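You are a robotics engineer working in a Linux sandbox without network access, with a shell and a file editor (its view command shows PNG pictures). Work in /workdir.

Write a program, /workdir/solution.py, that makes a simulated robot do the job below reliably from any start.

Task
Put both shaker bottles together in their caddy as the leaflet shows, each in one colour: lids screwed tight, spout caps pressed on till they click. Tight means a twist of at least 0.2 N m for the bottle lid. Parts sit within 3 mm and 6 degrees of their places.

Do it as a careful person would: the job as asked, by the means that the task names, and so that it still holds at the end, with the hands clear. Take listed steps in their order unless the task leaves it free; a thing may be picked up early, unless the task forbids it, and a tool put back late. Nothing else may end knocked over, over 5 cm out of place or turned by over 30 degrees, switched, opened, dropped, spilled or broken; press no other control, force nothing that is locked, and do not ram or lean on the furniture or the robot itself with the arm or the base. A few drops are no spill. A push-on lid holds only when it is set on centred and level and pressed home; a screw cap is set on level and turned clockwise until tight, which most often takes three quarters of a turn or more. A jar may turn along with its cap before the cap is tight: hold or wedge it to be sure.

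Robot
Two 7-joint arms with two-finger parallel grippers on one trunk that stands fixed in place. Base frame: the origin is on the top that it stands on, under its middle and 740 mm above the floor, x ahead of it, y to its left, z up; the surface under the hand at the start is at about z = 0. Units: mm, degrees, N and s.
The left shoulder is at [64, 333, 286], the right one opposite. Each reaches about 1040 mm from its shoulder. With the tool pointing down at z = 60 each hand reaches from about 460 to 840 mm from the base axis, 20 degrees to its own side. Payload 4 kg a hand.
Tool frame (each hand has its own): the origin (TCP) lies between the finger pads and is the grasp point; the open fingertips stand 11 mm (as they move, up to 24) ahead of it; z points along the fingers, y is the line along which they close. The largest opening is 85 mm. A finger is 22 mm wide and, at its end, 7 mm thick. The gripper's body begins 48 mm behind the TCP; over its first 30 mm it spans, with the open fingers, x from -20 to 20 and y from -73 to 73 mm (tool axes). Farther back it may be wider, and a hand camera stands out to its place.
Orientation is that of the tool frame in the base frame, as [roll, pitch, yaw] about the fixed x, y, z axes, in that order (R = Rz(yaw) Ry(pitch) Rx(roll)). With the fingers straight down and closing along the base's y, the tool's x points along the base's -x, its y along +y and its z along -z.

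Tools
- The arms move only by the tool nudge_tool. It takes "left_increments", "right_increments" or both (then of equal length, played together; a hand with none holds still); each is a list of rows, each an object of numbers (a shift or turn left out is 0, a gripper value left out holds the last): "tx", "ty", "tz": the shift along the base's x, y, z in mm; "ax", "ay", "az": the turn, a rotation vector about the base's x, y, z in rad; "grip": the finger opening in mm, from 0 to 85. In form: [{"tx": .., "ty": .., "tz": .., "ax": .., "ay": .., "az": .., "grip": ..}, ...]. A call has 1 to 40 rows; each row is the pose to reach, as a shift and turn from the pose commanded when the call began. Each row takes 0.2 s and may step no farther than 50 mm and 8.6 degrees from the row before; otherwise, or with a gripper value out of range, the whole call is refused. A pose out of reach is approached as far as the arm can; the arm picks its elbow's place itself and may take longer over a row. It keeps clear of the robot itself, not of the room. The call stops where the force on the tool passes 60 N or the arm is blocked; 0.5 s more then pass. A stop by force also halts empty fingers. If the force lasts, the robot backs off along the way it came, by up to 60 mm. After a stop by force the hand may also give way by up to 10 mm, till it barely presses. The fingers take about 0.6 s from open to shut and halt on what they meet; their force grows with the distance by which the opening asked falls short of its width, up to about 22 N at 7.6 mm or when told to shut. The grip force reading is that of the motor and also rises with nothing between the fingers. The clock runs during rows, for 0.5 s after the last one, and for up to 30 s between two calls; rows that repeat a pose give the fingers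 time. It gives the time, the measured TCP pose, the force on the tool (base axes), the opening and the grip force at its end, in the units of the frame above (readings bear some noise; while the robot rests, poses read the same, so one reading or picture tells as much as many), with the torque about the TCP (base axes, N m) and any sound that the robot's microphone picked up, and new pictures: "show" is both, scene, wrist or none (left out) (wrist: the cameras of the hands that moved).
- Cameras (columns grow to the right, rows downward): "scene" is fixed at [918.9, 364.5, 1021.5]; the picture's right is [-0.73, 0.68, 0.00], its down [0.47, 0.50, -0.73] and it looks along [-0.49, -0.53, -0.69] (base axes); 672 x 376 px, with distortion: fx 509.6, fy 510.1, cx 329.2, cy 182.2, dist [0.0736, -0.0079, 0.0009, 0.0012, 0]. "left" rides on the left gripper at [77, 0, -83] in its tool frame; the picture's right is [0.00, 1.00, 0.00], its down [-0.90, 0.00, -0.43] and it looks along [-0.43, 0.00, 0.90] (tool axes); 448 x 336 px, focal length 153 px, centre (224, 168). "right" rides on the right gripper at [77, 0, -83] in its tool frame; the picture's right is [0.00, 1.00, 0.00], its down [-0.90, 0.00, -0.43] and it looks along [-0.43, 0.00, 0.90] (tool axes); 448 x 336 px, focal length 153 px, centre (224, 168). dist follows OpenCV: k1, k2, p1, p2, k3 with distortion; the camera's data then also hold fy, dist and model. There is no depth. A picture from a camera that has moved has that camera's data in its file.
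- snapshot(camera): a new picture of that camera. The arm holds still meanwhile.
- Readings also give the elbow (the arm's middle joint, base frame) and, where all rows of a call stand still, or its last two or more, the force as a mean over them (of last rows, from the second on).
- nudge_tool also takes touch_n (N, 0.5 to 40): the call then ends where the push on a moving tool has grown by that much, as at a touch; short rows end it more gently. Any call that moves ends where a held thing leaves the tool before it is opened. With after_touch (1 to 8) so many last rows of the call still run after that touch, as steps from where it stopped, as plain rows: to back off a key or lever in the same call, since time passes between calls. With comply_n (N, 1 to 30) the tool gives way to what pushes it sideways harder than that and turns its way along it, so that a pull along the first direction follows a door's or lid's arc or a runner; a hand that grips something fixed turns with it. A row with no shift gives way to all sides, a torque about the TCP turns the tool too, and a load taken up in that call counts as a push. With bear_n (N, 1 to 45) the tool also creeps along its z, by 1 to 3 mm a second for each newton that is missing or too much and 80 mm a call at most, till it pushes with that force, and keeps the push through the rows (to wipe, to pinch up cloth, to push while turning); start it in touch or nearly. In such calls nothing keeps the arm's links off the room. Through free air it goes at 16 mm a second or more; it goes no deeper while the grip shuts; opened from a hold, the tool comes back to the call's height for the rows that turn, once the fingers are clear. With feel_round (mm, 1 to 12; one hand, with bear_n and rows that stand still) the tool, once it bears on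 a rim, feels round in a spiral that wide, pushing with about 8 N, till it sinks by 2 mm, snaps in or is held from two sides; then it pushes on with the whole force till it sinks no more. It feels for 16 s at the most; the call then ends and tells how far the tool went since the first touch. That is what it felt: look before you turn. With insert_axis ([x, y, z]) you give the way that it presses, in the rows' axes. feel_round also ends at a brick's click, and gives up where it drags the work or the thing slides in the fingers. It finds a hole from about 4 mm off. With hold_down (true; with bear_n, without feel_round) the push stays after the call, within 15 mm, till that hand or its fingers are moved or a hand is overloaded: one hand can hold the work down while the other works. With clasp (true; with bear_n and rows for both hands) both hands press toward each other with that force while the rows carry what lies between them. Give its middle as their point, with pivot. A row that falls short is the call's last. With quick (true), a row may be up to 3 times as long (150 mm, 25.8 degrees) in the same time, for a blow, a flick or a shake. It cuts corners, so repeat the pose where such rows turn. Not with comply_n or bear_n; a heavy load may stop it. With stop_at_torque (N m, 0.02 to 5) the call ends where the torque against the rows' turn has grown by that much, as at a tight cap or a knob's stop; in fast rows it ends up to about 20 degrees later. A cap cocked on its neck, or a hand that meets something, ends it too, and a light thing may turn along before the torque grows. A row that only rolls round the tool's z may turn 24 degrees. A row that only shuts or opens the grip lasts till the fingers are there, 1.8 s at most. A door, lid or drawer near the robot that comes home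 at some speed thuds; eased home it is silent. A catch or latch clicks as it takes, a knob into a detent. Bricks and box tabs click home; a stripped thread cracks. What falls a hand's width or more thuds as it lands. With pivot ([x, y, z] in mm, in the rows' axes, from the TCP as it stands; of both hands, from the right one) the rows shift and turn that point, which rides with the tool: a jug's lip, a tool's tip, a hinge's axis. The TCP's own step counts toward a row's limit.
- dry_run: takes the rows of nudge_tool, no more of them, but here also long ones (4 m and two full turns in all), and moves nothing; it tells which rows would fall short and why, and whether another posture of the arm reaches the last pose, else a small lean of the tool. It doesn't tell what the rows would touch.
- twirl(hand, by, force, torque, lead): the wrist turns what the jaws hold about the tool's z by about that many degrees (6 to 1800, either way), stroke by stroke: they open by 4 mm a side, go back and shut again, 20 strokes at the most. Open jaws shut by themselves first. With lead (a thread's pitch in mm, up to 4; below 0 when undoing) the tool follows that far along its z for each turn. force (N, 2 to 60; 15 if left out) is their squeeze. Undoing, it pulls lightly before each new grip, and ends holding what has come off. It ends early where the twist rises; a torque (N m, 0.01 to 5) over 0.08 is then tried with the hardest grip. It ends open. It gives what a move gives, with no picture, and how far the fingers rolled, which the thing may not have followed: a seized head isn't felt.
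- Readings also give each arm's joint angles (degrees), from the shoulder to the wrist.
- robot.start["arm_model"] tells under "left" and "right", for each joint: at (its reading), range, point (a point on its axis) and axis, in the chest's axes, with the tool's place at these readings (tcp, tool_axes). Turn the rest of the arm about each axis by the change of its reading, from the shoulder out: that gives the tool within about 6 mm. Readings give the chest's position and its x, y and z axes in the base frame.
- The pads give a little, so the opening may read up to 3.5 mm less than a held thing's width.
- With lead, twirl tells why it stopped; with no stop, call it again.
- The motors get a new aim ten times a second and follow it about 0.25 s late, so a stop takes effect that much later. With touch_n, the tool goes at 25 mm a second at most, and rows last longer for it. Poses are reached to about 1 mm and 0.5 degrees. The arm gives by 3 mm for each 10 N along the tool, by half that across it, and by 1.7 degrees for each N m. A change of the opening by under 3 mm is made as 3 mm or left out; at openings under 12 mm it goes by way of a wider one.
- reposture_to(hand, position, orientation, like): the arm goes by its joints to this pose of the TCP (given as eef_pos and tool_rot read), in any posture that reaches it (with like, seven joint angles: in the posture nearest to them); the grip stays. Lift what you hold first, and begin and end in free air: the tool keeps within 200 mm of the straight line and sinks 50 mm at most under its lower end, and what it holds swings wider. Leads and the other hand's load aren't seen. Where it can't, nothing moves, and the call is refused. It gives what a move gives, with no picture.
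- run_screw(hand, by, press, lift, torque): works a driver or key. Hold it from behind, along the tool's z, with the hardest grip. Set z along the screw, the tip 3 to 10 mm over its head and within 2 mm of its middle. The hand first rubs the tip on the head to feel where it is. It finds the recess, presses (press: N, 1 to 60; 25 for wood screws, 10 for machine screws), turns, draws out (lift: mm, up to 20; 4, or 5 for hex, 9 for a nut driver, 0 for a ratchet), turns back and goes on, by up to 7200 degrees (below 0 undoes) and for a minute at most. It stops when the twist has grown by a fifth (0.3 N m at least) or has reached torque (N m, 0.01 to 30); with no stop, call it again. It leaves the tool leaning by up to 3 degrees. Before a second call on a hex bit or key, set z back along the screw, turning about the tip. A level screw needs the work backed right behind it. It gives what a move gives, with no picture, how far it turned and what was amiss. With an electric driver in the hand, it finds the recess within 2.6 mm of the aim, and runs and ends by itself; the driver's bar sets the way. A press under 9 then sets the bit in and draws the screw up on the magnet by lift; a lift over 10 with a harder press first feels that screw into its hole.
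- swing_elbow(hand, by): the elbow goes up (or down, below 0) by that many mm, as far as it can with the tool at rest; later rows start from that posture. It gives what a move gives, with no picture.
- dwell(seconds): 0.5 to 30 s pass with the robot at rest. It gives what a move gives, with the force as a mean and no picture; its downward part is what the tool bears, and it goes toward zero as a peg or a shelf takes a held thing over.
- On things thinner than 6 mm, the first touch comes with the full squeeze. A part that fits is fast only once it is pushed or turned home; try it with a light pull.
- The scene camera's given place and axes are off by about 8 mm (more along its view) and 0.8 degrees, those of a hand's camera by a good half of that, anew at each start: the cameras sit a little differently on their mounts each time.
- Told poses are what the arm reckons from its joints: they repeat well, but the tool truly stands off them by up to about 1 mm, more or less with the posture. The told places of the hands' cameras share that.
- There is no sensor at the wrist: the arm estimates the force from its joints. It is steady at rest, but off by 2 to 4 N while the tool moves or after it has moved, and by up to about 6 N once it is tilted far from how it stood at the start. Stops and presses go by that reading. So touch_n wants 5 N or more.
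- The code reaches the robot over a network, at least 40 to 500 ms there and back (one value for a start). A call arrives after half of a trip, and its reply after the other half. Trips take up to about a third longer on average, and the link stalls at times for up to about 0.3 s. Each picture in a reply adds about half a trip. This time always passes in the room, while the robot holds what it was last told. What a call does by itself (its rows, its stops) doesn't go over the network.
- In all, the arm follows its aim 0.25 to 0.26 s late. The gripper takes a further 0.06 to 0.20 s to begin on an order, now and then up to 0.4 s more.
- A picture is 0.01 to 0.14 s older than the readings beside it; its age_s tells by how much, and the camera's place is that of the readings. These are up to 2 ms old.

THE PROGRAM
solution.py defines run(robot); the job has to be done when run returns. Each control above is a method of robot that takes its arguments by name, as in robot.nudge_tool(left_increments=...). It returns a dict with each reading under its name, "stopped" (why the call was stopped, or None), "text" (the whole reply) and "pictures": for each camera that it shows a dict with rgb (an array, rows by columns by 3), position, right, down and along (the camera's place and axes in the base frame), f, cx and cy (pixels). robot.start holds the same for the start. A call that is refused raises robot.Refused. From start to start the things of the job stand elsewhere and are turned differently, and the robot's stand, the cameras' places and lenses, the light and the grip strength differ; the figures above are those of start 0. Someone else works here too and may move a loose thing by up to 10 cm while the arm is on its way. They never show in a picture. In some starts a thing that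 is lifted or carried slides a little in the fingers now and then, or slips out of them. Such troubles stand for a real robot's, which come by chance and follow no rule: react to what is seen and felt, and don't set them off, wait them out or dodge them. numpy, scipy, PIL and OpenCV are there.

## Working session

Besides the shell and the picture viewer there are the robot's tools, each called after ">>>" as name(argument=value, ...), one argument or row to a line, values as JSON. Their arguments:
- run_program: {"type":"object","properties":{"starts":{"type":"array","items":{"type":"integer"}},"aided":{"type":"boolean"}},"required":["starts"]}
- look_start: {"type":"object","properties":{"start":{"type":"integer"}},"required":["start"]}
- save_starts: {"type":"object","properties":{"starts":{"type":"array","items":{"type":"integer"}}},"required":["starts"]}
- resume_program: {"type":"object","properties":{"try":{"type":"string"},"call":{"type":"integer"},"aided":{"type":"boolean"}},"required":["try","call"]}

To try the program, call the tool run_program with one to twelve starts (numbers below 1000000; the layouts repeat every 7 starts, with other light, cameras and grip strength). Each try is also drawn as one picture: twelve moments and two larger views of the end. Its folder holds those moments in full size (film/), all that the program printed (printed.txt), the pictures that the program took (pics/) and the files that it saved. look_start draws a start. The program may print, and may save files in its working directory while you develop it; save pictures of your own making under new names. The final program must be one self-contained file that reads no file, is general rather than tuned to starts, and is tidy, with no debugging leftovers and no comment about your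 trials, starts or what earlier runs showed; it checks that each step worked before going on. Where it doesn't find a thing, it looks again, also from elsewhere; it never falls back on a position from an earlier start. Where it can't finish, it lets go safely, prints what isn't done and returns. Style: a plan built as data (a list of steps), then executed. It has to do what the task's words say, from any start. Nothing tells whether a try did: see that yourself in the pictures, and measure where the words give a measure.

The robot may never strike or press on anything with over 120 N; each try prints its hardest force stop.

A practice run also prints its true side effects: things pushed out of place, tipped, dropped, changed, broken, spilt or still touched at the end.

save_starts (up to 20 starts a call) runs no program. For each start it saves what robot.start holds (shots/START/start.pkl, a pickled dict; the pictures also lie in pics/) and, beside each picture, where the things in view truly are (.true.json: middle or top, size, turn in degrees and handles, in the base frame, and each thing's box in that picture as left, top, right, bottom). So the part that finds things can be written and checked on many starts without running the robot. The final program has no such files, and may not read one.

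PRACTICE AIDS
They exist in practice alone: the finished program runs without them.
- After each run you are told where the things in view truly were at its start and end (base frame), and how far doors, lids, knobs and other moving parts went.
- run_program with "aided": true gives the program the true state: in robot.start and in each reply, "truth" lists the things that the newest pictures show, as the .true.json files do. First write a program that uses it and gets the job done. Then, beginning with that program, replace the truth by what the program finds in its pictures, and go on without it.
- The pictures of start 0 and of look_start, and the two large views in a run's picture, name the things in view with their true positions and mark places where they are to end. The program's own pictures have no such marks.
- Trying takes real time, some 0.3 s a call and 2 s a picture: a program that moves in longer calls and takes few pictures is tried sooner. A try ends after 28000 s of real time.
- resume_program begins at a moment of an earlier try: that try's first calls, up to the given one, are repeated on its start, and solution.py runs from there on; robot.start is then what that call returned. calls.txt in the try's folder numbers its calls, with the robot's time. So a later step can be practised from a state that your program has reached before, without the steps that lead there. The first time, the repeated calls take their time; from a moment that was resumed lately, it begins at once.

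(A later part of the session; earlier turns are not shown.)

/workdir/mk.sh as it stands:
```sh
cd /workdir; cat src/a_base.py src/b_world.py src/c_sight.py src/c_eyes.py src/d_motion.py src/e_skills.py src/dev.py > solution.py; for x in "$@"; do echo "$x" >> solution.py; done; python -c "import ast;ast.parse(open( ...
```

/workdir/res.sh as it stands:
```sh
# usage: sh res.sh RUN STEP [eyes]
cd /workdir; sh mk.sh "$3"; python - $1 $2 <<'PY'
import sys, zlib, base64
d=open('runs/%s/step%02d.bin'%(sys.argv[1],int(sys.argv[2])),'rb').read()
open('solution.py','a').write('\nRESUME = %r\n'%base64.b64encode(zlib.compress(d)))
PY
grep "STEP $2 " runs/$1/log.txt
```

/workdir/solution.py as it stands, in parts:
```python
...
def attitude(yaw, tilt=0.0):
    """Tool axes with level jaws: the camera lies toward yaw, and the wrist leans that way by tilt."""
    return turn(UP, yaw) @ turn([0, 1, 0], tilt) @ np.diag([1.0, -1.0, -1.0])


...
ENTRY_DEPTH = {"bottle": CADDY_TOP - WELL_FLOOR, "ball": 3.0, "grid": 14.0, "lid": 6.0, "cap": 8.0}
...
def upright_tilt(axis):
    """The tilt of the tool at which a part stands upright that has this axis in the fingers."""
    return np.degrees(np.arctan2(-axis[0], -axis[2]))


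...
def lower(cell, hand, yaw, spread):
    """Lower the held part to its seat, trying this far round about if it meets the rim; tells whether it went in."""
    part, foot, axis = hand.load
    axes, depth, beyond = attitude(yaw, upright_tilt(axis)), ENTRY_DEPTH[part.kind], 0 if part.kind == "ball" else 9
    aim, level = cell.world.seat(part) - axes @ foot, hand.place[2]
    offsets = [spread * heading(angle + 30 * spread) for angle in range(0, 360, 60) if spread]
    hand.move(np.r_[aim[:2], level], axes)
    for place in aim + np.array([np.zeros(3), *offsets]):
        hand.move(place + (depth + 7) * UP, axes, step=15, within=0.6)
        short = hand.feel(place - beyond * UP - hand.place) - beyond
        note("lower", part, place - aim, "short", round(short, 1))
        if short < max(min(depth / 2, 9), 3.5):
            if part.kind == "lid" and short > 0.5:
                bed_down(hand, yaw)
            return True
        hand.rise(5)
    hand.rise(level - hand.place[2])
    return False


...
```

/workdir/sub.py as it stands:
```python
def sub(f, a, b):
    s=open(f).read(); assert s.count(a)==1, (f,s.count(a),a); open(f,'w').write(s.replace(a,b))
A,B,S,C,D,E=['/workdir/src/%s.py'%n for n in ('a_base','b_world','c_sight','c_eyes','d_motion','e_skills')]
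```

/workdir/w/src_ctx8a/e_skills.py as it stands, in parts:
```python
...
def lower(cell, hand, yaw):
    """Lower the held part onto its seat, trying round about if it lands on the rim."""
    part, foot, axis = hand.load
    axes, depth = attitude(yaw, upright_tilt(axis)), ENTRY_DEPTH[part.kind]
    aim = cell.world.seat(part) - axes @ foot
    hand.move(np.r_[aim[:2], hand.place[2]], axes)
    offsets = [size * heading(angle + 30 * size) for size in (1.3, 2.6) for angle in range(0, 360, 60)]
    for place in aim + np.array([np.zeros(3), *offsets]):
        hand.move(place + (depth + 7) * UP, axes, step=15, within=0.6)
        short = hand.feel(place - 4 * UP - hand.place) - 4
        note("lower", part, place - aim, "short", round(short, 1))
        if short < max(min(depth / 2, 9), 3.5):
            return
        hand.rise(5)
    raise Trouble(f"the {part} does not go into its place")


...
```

```bash
cd /workdir && for d in runs/039_*; do echo "== $d"; grep -E "INJECT|lower .*(lid|ball)| bed |AFTER|TROUBLE|look (teal|yellow) lid|HELD .* lid" $d/log.txt | grep -v "look .* lid .* 1.0 " | cut -c1-170; done
```

```text
== runs/039_start100
 255.6 #133 lower ball for the yellow bottle [0. 0. 0.] short 0.1
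 322.5 #173 lower ball for the teal bottle [0. 0. 0.] short 0.2
 425.8 #248 LOOK True yellow bottle err [ 0.8 -0.9  0. ] tilt 0/0.0 | HELD yellow lid err [ 0.9 -0.1 -0.3] tilt 0/0.3
 425.8 #248 INJECT yellow lid 225 3.0
 431.3 #252 lower yellow lid [0. 0. 0.] short 5.7
 436.0 #257 LOOK True yellow bottle err [ 0.5 -1.3  0. ] tilt 0/0.0 | HELD yellow lid err [ 0.2  0.  -0.4] tilt 0/0.3
 443.8 #263 lower yellow lid [0. 0. 0.] short -0.6
 449.6 #269 look yellow lid 0.96 0.66 [-0.5 -0.3  0. ]
 449.6 #269 AFTER ttle [202.0, -429.0, 58.0] 0 grid [202.0, -429.0, 105.0] 0  lid [202.0, -429.0, 118.0] 0
 472.1 #283 LOOK True teal bottle err [1.3 0.  0. ] tilt 0/0.0 | HELD teal lid err [ 0.4  0.2 -0.1] tilt 0/0.1
 472.1 #283 INJECT teal lid 315 2.6
 477.4 #287 lower teal lid [0. 0. 0.] short 6.2
 483.1 #292 LOOK True teal bottle err [1.3 0.3 0. ] tilt 0/0.0 | HELD teal lid err [ 0.1 -0.  -0.7] tilt 1/0.3
 488.9 #296 lower teal lid [0. 0. 0.] short -0.2
 495.7 #302 look teal lid 0.88 0.67 [-0.3 -1.6  0. ]
 495.7 #302 AFTER ttle [210.0, -328.0, 68.0] 0 grid [210.0, -329.0, 125.0] 0  lid [210.0, -328.0, 138.0] 0
== runs/039_start90
 281.0 #141 TROUBLE the teal bottle has slipped out of the fingers
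 387.8 #204 lower ball for the yellow bottle [0. 0. 0.] short -1.0
 428.4 #230 lower ball for the teal bottle [0. 0. 0.] short 0.1
 562.9 #311 LOOK True yellow bottle err [0.  0.1 0. ] tilt 0/0.0 | HELD yellow lid err [0.1 1.  0.2] tilt 0/0.2
 562.9 #311 INJECT yellow lid 45 2.3
 570.2 #315 lower yellow lid [0. 0. 0.] short -0.1
 577.0 #321 look yellow lid 0.92 0.68 [0.7 0.2 0. ]
 577.0 #321 AFTER ttle [205.0, -305.0, 58.0] 0 grid [205.0, -305.0, 105.0] 0  lid [205.0, -305.0, 118.0] 0
 616.2 #341 LOOK True teal bottle err [ 1.2 -0.5  0. ] tilt 0/0.0 | HELD teal lid err [ 0.1  0.5 -0.6] tilt 0/0.4
 616.2 #341 INJECT teal lid 45 2.8
 625.1 #347 lower teal lid [0. 0. 0.] short 4.9
 632.0 #352 LOOK True teal bottle err [ 1.  -0.6  0. ] tilt 0/0.0 | HELD teal lid err [ 0.   0.3 -0.6] tilt 2/0.2
 638.9 #356 lower teal lid [0. 0. 0.] short -0.6
 647.2 #362 look teal lid 0.91 0.66 [-0.8  0.6  0. ]
 647.2 #362 AFTER ttle [186.0, -403.0, 68.0] 0 grid [187.0, -403.0, 125.0] 0  lid [186.0, -403.0, 138.0] 0
== runs/039_start91
 230.8 #120 lower ball for the yellow bottle [0. 0. 0.] short -0.6
 269.9 #146 lower ball for the teal bottle [0. 0. 0.] short 0.1
 375.8 #220 LOOK True yellow bottle err [0.5 0.1 0. ] tilt 0/0.0 | HELD yellow lid err [ 0.6 -0.4  0.3] tilt 0/0.1
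 375.8 #220 INJECT yellow lid 0 2.1
 381.9 #224 lower yellow lid [0. 0. 0.] short 6.1
 386.8 #229 LOOK True yellow bottle err [ 0.1 -0.1  0. ] tilt 0/0.0 | HELD yellow lid err [0.9 0.2 0.2] tilt 0/0.2
 394.4 #234 lower yellow lid [0. 0. 0.] short 0.1
 401.2 #240 look yellow lid 0.98 0.73 [-0.6  0.7  0. ]
 401.2 #240 AFTER ttle [198.0, -257.0, 58.0] 0 grid [198.0, -258.0, 105.0] 0  lid [198.0, -257.0, 118.0] 0
 437.3 #260 LOOK True teal bottle err [0.1 0.1 0. ] tilt 0/0.0 | HELD teal lid err [ 1.3 -0.6  1.1] tilt 1/0.3
 437.3 #260 INJECT teal lid 45 3.4
 442.8 #264 lower teal lid [0. 0. 0.] short 6.3
 448.7 #269 LOOK True teal bottle err [0.2 0.1 0. ] tilt 0/0.0 | HELD teal lid err [ 0.6 -0.7  0.2] tilt 0/0.1
 456.9 #275 lower teal lid [0. 0. 0.] short 0.2
 463.9 #281 look teal lid 0.94 0.64 [-0.7  0.3  0. ]
 463.9 #281 AFTER ttle [211.0, -356.0, 68.0] 0 grid [211.0, -355.0, 125.0] 0  lid [211.0, -356.0, 138.0] 0
== runs/039_start92
 246.6 #134 lower ball for the yellow bottle [0. 0. 0.] short -0.1
 278.5 #158 lower ball for the teal bottle [0. 0. 0.] short 0.1
 396.8 #237 LOOK True yellow bottle err [ 0.9 -1.   0. ] tilt 0/0.0 | HELD yellow lid err [-0.7 -0.2  0.5] tilt 0/0.2
 396.8 #237 INJECT yellow lid 45 2.5
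 404.5 #243 lower yellow lid [0. 0. 0.] short 6.4
 409.4 #248 LOOK True yellow bottle err [ 1.  -1.1  0. ] tilt 0/0.0 | HELD yellow lid err [-0.8 -0.5 -0.3] tilt 0/0.0
 417.5 #254 lower yellow lid [0. 0. 0.] short 0.2
 423.6 #260 look yellow lid 0.91 0.68 [-0.1  0.2  0. ]
 423.6 #260 AFTER ttle [197.0, -276.0, 58.0] 0 grid [197.0, -275.0, 105.0] 0  lid [197.0, -276.0, 118.0] 0
 458.9 #280 LOOK True teal bottle err [-0.1  0.7  0. ] tilt 0/0.0 | HELD teal lid err [ 0.5  0.1 -0.5] tilt 0/0.6
 458.9 #280 INJECT teal lid 135 2.3
 464.4 #284 lower teal lid [0. 0. 0.] short 5.5
 470.5 #289 LOOK True teal bottle err [-0.2  0.8  0. ] tilt 0/0.0 | HELD teal lid err [-0.  -0.3 -0.1] tilt 0/0.2
 476.5 #293 lower teal lid [0. 0. 0.] short -0.2
 483.8 #299 look teal lid 0.93 0.61 [0.3 0.  0. ]
 483.8 #299 AFTER ttle [218.0, -371.0, 68.0] 0 grid [218.0, -370.0, 125.0] 0  lid [218.0, -371.0, 138.0] 0
== runs/039_start93
 282.1 #148 lower ball for the yellow bottle [0. 0. 0.] short -0.2
 318.5 #171 lower ball for the teal bottle [0. 0. 0.] short -0.4
 422.0 #242 LOOK True yellow bottle err [-0.7  0.6  0. ] tilt 0/0.0 | HELD yellow lid err [-0.2 -0.5  0.2] tilt 0/0.2
 422.0 #242 INJECT yellow lid 20 2.8
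 429.2 #247 lower yellow lid [0. 0. 0.] short 1.0
 434.0 #251 bed 2 180 -1.2
 440.3 #257 look yellow lid 0.98 0.64 [-0.8  0.2  0. ]
 440.3 #257 AFTER ttle [201.0, -427.0, 58.0] 0 grid [200.0, -427.0, 105.0] 0  lid [201.0, -427.0, 118.0] 0
 469.1 #277 LOOK True teal bottle err [-0.3 -0.1  0. ] tilt 0/0.0 | HELD teal lid err [ 0.2  0.3 -0. ] tilt 0/0.2
 469.1 #277 INJECT teal lid 20 2.5
 475.3 #281 lower teal lid [0. 0. 0.] short 0.3
 482.4 #287 look teal lid 0.95 0.59 [2.7 0.1 0. ]
 482.4 #287 AFTER ttle [211.0, -328.0, 68.0] 0 grid [209.0, -329.0, 125.0] 0  lid [211.0, -328.0, 138.0] 0
== runs/039_start94
 183.2 #91 TROUBLE the teal bottle has slipped out of the fingers
 265.3 #143 lower ball for the yellow bottle [0. 0. 0.] short 0.4
 294.3 #165 lower ball for the teal bottle [0. 0. 0.] short 0.3
 396.9 #235 LOOK True yellow bottle err [-1.4 -0.3  0. ] tilt 0/0.0 | HELD yellow lid err [ 0.4  0.5 -0.6] tilt 0/0.2
 396.9 #235 INJECT yellow lid 0 2.5
 403.9 #240 lower yellow lid [0. 0. 0.] short -0.3
 410.7 #246 look yellow lid 0.94 0.77 [1.4 0.8 0. ]
 410.7 #246 AFTER ttle [191.0, -342.0, 58.0] 0 grid [191.0, -342.0, 105.0] 0  lid [191.0, -342.0, 118.0] 0
 434.0 #260 LOOK True teal bottle err [-0.6  1.   0. ] tilt 0/0.0 | HELD teal lid err [ 0.2 -0.2 -0.7] tilt 1/0.1
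 434.0 #260 INJECT teal lid 0 3.5
 439.9 #264 lower teal lid [0. 0. 0.] short -0.0
 447.6 #270 look teal lid 0.96 0.69 [ 0.4 -1.7  0. ]
 447.6 #270 AFTER ttle [252.0, -423.0, 68.0] 0 grid [252.0, -422.0, 125.0] 0  lid [252.0, -423.0, 138.0] 0
== runs/039_start95
 255.9 #126 lower ball for the yellow bottle [0. 0. 0.] short 0.8
 294.7 #150 lower ball for the teal bottle [0. 0. 0.] short 0.4
 429.8 #229 LOOK True yellow bottle err [-1.2  0.1  0. ] tilt 0/0.0 | HELD yellow lid err [-0.7  0.4  0.5] tilt 0/0.2
 429.8 #229 INJECT yellow lid 0 2.5
 436.9 #233 lower yellow lid [0. 0. 0.] short 0.7
 443.7 #238 bed 2 180 -0.3
 451.7 #244 bed 2 0 0.2
 460.1 #250 bed 2 90 -0.1
 468.0 #256 bed 2 270 0.2
 476.2 #262 bed 0 0 -0.2
 482.6 #268 look yellow lid 0.66 0.78 [-0.  -0.6  0. ]
 482.6 #268 AFTER ttle [186.0, -303.0, 58.0] 0 grid [185.0, -304.0, 105.0] 0  lid [186.0, -303.0, 118.0] 0
 519.5 #286 LOOK True teal bottle err [0.1 0.5 0. ] tilt 0/0.0 | HELD teal lid err [0.6 0.3 0.2] tilt 1/0.5
 519.5 #286 INJECT teal lid 135 3.3
 526.0 #290 lower teal lid [0. 0. 0.] short 5.9
 533.0 #295 LOOK True teal bottle err [0.1 0.4 0. ] tilt 0/0.0 | HELD teal lid err [-0.1 -0.5  0.2] tilt 0/0.3
 539.9 #299 lower teal lid [0. 0. 0.] short -0.1
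 548.6 #305 look teal lid 0.96 0.62 [0.3 0.3 0. ]
 548.6 #305 AFTER ttle [203.0, -402.0, 68.0] 0 grid [204.0, -401.0, 125.0] 0  lid [203.0, -402.0, 138.0] 0
== runs/039_start96
 251.7 #126 lower ball for the yellow bottle [0. 0. 0.] short -0.2
 296.1 #156 lower ball for the teal bottle [0. 0. 0.] short 0.1
 329.6 #177 TROUBLE the yellow grid has slipped out of the fingers
 480.0 #264 LOOK True yellow bottle err [ 1.2 -0.9  0. ] tilt 0/0.0 | HELD yellow lid err [ 0.2 -0.1 -0.2] tilt 0/0.0
 480.0 #264 INJECT yellow lid 0 3.2
 487.2 #268 lower yellow lid [0. 0. 0.] short -1.1
 494.4 #274 look yellow lid 0.73 0.72 [ 0.9 -2.9  0. ]
 494.4 #274 AFTER ttle [203.0, -270.0, 58.0] 0 grid [203.0, -271.0, 105.0] 0  lid [205.0, -276.0, 117.0] 19
 531.3 #292 LOOK True teal bottle err [-0.6 -0.4  0. ] tilt 0/0.0 | HELD teal lid err [-0.4  0.1 -0.2] tilt 1/0.4
 531.3 #292 INJECT teal lid 160 2.0
 539.0 #297 lower teal lid [0. 0. 0.] short -0.4
 546.7 #303 look teal lid 0.92 0.63 [-0.4  0.9  0. ]
 546.7 #303 AFTER ttle [224.0, -367.0, 68.0] 0 grid [223.0, -367.0, 125.0] 0  lid [224.0, -367.0, 138.0] 0
```

```bash
cd /workdir && sh res.sh 039_start96 8 | head -1; sed -n '/INJECT yellow/,/AFTER/p' runs/039_start96/log.txt | cut -c1-190
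```

```text
 494.4 #274 STEP 8 install teal lid
 480.0 #264 INJECT yellow lid 0 3.2
 481.7 #265    . nud l 3 [204.7, -273.8, 193.4] [-75.  -0.] F [-0.2, 1.5, -1.4] w 52.8 q [75 48 -4 54  4 78 -3]   
 483.4 #266    . nud l 5 [204.7, -273.5, 135.9] [-75.  -0.] F [1.5, -0.7, 0.3] w 52.8 q [74 51 -5 60  4 70 -4]   
 485.7 #267    . nud l 8 [204.9, -274.8, 122.8] [-75.  -0.] F [0.6, 0.2, 0.2] w 52.8 q [74 52 -5 60  4 68 -4] {'touch_n': 7.0} stopped in row 8 (left hand): the force on the tool changed by 
 487.2 #268    . nud l 3 [204.9, -274.1, 121.8] [-75.  -0.] F [0.4, -0.1, 0.1] w 52.8 q [74 52 -5 60  4 68 -4] {'touch_n': 7.0} stopped in row 3 (left hand): the force on the tool changed by
 487.2 #268 lower yellow lid [0. 0. 0.] short -1.1
 488.5 #269    . nud l 2 [204.9, -274.0, 121.7] [-75.  -0.] F [0.5, -0.5, -0.7] w 65.2 q [74 52 -5 60  4 68 -4]   
 490.0 #270    . nud l 4 [204.6, -272.9, 176.9] [-75.  -0.] F [0.9, -0.5, -1.4] w 65.2 q [74 49 -5 56  4 76 -3]   
 491.6 #271    . nud l 2 [204.6, -272.9, 176.9] [-75.  -0.] F [0.8, -0.5, -1.5] w 85.1 q [74 49 -5 56  4 76 -3]   
 493.3 #272    . nud l 5 [189.5, -215.4, 176.7] [-75.  -0.] F [0.6, -0.9, -1.4] w 85.1 q [73 40 -6 73  4 67 -4]   
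 494.4 #273    . nud l 2 [189.1, -214.4, 176.6] [-75.  -0.] F [-0.3, -1.2, -1.2] w 85.1 q [73 40 -6 73  4 67 -4]   
 494.4 #274 look yellow lid 0.73 0.72 [ 0.9 -2.9  0. ]
 494.4 #274 LOOK True yellow lid err [0.1 2.3 0.5] tilt 19/0.0 
 494.4 #274 AFTER ttle [203.0, -270.0, 58.0] 0 grid [203.0, -271.0, 105.0] 0  lid [205.0, -276.0, 117.0] 19
```

>>> resume_program(
  try="039_start96",
  call=274,
  aided=true,
)

```text
start 96: the program ran to its end; ended at 1191 s after 415 calls; force stops 0; side effects: none; picture: runs/040_start96/film.png
truly, at the start (base frame, mm): bottle caddy middle [214.0, -319.0, 17.0], turned 102.0 degrees; shaker bottle middle [230.0, -545.0, 62.0], turned 90.0 degrees; mixing ball middle [340.0, -545.0, 18.0], turned 90.0 degrees; strainer grid middle [293.0, 5.0, 17.0], turned 90.0 degrees; shaker bottle middle [230.0, -635.0, 52.0], turned 90.0 degrees; mixing ball middle [340.0, -635.0, 18.0], turned 90.0 degrees; strainer grid middle [293.0, 95.0, 17.0], turned 90.0 degrees; bottle lid middle [208.0, 94.0, 22.0], turned 90.0 degrees; spout cap middle [368.0, 95.0, 12.0], turned 90.0 degrees; bottle lid middle [208.0, 4.0, 22.0], turned 90.0 degrees; spout cap middle [368.0, 5.0, 12.0], turned 90.0 degrees; bottle lid tray middle [283.0, 50.0, 8.0], turned 90.0 degrees; bottle tray middle [280.0, -590.0, 8.0], turned 90.0 degrees
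truly, at the end (base frame, mm): bottle caddy middle [214.0, -320.0, 17.0], turned 101.0 degrees; shaker bottle middle [225.0, -369.0, 68.0], turned 109.0 degrees; mixing ball middle [201.0, -279.0, 29.0], turned 155.0 degrees; shaker bottle middle [204.0, -272.0, 58.0], turned 171.0 degrees; bottle lid middle [225.0, -369.0, 132.0], turned 158.0 degrees; spout cap middle [225.0, -369.0, 148.0], turned 15.0 degrees; bottle lid middle [204.0, -272.0, 112.0], turned -117.0 degrees; spout cap middle [204.0, -272.0, 128.0], turned 60.0 degrees; napkin middle [99.0, -907.0, 18.0], its own corners [[134.0, -861.0, 1.0], [184.0, -929.0, 15.0], [70.0, -1008.0, 1.0], [-18.0, -797.0, 1.0]], 32% lying open; bottle tray middle [280.0, -590.0, 8.0], turned 90.0 degrees
DONE
```

```bash
cd /workdir && grep -E "STEP|TROUBLE|TRUE lid|LOOK|stroke" runs/040_start96/log.txt | cut -c1-170 | head -60
```

```text
 494.6 #274 STEP 7 screw yellow lid
 534.9 #288 LOOK True yellow lid err [-0.1 -0.3 -0.5] tilt 0/0.0 
 539.3 #291 TRUE lid 100.5 yaw 73.0 tilt 0
 544.9 #294 stroke 40 [0.  0.6 0.2] [ 0.2  0.2 -0.3] [ 2.9  1.4 -2.1]
 548.7 #297 TRUE lid 99.5 yaw 32.0 tilt 0
 554.0 #300 stroke 40 [0.1 0.4 0.1] [ 0.6  0.2 -0.1] [ 0.6  2.7 -3.1]
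 557.9 #303 TRUE lid 99.5 yaw -8.0 tilt 0
 563.7 #306 stroke 40 [0.1 0.7 0.4] [ 0.3  0.  -0.2] [ 3.4  0.  -1.1]
 567.3 #309 TRUE lid 98.5 yaw -48.0 tilt 0
 573.1 #312 stroke 40 [0.1 0.6 0.1] [ 0.  -0.2 -0.1] [ 3.5  0.3 -2.6]
 576.8 #315 TRUE lid 98.5 yaw -88.0 tilt 0
 582.6 #318 stroke 40 [0.1 0.6 0.1] [ 0.1  0.1 -0.2] [ 1.8  1.6 -1.9]
 586.2 #321 TRUE lid 97.5 yaw -128.0 tilt 0
 592.0 #324 stroke 40 [-0.   0.7  0.2] [ 0.2  0.1 -0.3] [ 1.8  3.2 -2.4]
 595.6 #327 TRUE lid 97.5 yaw -168.0 tilt 0
 601.5 #330 stroke 40 [ 0.3  0.7 -0.1] [ 0.2  0.2 -0.2] [ 2.4 -0.1 -3.8]
 605.1 #333 TRUE lid 96.5 yaw 153.0 tilt 0
 610.7 #336 stroke 40 [0.2 0.2 0.3] [ 0.3  0.1 -0.2] [ 1.3  1.8 -1.6]
 614.3 #339 TRUE lid 96.5 yaw 113.0 tilt 0
 620.1 #342 stroke 40 [0.3 0.7 0.2] [ 0.5  0.2 -0.5] [ 3.2  1.8 -1.6]
 623.8 #345 TRUE lid 96.5 yaw 73.0 tilt 0
 629.6 #348 stroke 40 [0.1 0.7 0.2] [ 0.3  0.2 -0.3] [ 2.5  2.4 -1.6]
 633.2 #351 TRUE lid 95.5 yaw 34.0 tilt 0
 638.5 #354 stroke 40 [0.  0.7 0.1] [ 0.2  0.2 -0.4] [ 3.5  0.4 -2.6]
 642.3 #357 TRUE lid 95.5 yaw -6.0 tilt 0
 648.1 #360 stroke 40 [0.2 0.6 0.1] [ 0.2  0.2 -0.4] [ 1.5  1.1 -2.4]
 652.0 #363 TRUE lid 94.5 yaw -47.0 tilt 0
 658.0 #366 stroke 40 [0.2 0.3 0.1] [ 0.2  0.1 -0.3] [ 1.4  0.6 -1.3]
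 661.6 #369 TRUE lid 94.5 yaw -86.0 tilt 0
 667.8 #372 stroke 39 [0.2 0.7 0.5] [ 0.1  0.1 -0.5] [ 2.   0.2 -3.7]
 671.7 #375 TRUE lid 94.5 yaw -113.0 tilt 0
 677.9 #378 stroke 39 [0.1 0.7 0.5] [ 0.2  0.2 -0.5] [ 2.7  1.6 -2.8]
 681.5 #381 TRUE lid 94.5 yaw -114.0 tilt 0
 686.5 #384 stroke 16 [ 0.   0.7 -0.1] [ 0.1  0.1 -0.1] [ 4.   1.1 -3.6]
 689.1 #387 TRUE lid 94.5 yaw -115.0 tilt 0
 694.8 #390 stroke 40 [0.1 0.5 0.3] [ 0.2  0.1 -0.5] [ 2.1  1.8 -3.2]
 698.4 #393 TRUE lid 94.5 yaw -115.0 tilt 0
 705.7 #397 stroke 40 [0.1 0.1 0.1] [ 0.2  0.2 -0.5] [-1.   0.7 -0.5]
 709.4 #400 TRUE lid 94.5 yaw -115.0 tilt 0
 714.0 #403 stroke 15 [ 0.2  0.5 -0. ] [ 0.3  0.  -0.4] [ 3.   1.2 -4.7]
 716.9 #406 TRUE lid 94.5 yaw -116.0 tilt 0
 730.8 #413 STEP 8 screw teal lid
 754.2 #422 LOOK True teal lid err [ 0.3  0.1 -0.5] tilt 0/0.0 
 756.4 #424 LOOK True teal lid err [ 0.5 -0.2 -0.5] tilt 0/0.0 
 772.1 #431 LOOK True teal bottle err [-1.8 -0.7  0. ] tilt 0/0.0 | HELD teal lid err [ 0.5 -0.6  1. ] tilt 2/0.1
 819.8 #468 LOOK True teal lid err [ 0.2 -0.8 -0.5] tilt 0/0.0 
 856.6 #481 LOOK True teal lid err [ 0.9 -0.6 -0.5] tilt 0/0.0 
 862.1 #485 TRUE lid 120.5 yaw 0.0 tilt 0
 867.7 #488 stroke 40 [-0.2  0.1  0.1] [-0.4  0.2 -0.2] [-2.2  1.4 -0.7]
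 871.5 #491 TRUE lid 119.5 yaw -40.0 tilt 0
 878.2 #495 stroke 40 [-0.1  0.3  0.1] [-0.4  0.1 -0.2] [ 0.  -0.6 -1.5]
 881.9 #498 TRUE lid 119.5 yaw -80.0 tilt 0
 888.8 #502 stroke 40 [-0.2 -0.   0.1] [-0.   0.2  0. ] [-0.2  0.1  2.4]
 892.4 #505 TRUE lid 118.5 yaw -119.0 tilt 0
 898.0 #508 stroke 40 [-0.2  0.2  0.1] [-0.2  0.2  0.2] [0.5 1.5 0.2]
 901.6 #511 TRUE lid 118.5 yaw -160.0 tilt 0
 908.1 #515 stroke 40 [ 0.  -0.1  0.1] [0.  0.1 0.2] [-1.1 -0.3 -0.6]
 911.7 #518 TRUE lid 117.5 yaw 161.0 tilt 0
 918.6 #522 stroke 40 [-0.3  0.   0. ] [-0.   0.1  0.2] [0.3 1.2 0.9]
 922.3 #525 TRUE lid 117.5 yaw 121.0 tilt 0
```

```bash
cd /workdir && python - <<'EOF'
from sub import *
sub(E,'''    axes, depth, beyond = attitude(yaw, upright_tilt(axis)), ENTRY_DEPTH[part.kind], 0 if part.kind == "ball" else 9
''','''    axes, depth = attitude(yaw, upright_tilt(axis)), ENTRY_DEPTH[part.kind]
    # The ball drops in from above: any deeper, and the fingertips could wedge in the bottle's mouth.
    beyond = 0 if part.kind == "ball" else 9
''')
EOF
python final.py && cp solution.py w/final_041.py && sed -n '/^def bed_down/,/^def check_seated/p' solution.py && grep -n "open(\|truth\|note(\|checkpoint\|pickle\|start [0-9]" solution.py; python -m pyflakes solution.py 2>&1 | head
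```

```text
1659 lines; longest 120
def bed_down(hand, yaw):
    """Feel round about for a lower seat, since a lid can hang askew on the rim and the grid's knob."""
    start, axes = hand.place, hand.axes
    for distance, angle in ((2, 180), (2, 0), (2, 90), (2, 270), (0, 0)):
        hand.rise(6)
        hand.move(start + distance * heading(yaw + angle) + 6 * UP, axes, within=0.6)
        hand.feel(-12 * UP)
        if hand.place[2] < start[2] - 1:
            return


def lower(cell, hand, yaw, spread):
    """Lower the held part to its seat, trying this far round about if it meets the rim; tells whether it went in."""
    part, foot, axis = hand.load
    axes, depth = attitude(yaw, upright_tilt(axis)), ENTRY_DEPTH[part.kind]
    # The ball drops in from above: any deeper, and the fingertips could wedge in the bottle's mouth.
    beyond = 0 if part.kind == "ball" else 9
    aim, level = cell.world.seat(part) - axes @ foot, hand.place[2]
    offsets = [spread * heading(angle + 30 * spread) for angle in range(0, 360, 60) if spread]
    hand.move(np.r_[aim[:2], level], axes)
    for place in aim + np.array([np.zeros(3), *offsets]):
        hand.move(place + (depth + 7) * UP, axes, step=15, within=0.6)
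        short = hand.feel(place - beyond * UP - hand.place) - beyond
        if short < max(min(depth / 2, 9), 3.5):
            if part.kind == "lid" and short > 0.5:
                bed_down(hand, yaw)
            return True
        hand.rise(5)
    hand.rise(level - hand.place[2])
    return False


def insert(cell, hand):
    """Carry the held part to its seat, let it go there and see that it sits."""
    world, part = cell.world, hand.load[0]
    cell.heard = ""
    if not any(lower(cell, hand, hover(cell, hand), spread) for spread in (0, 1.3, 2.6)):
        raise Trouble(f"the {part} does not go into its place")
    hand.release(6 if part.kind in ("ball", "grid") else 12)
    world.set_in(part)
    hand.rise(85 if part.kind == "bottle" else 55)
    hand.grip(85)
    check_seated(cell, hand, part)


def check_seated(cell, hand, part):
python3.13: No module named pyflakes
```

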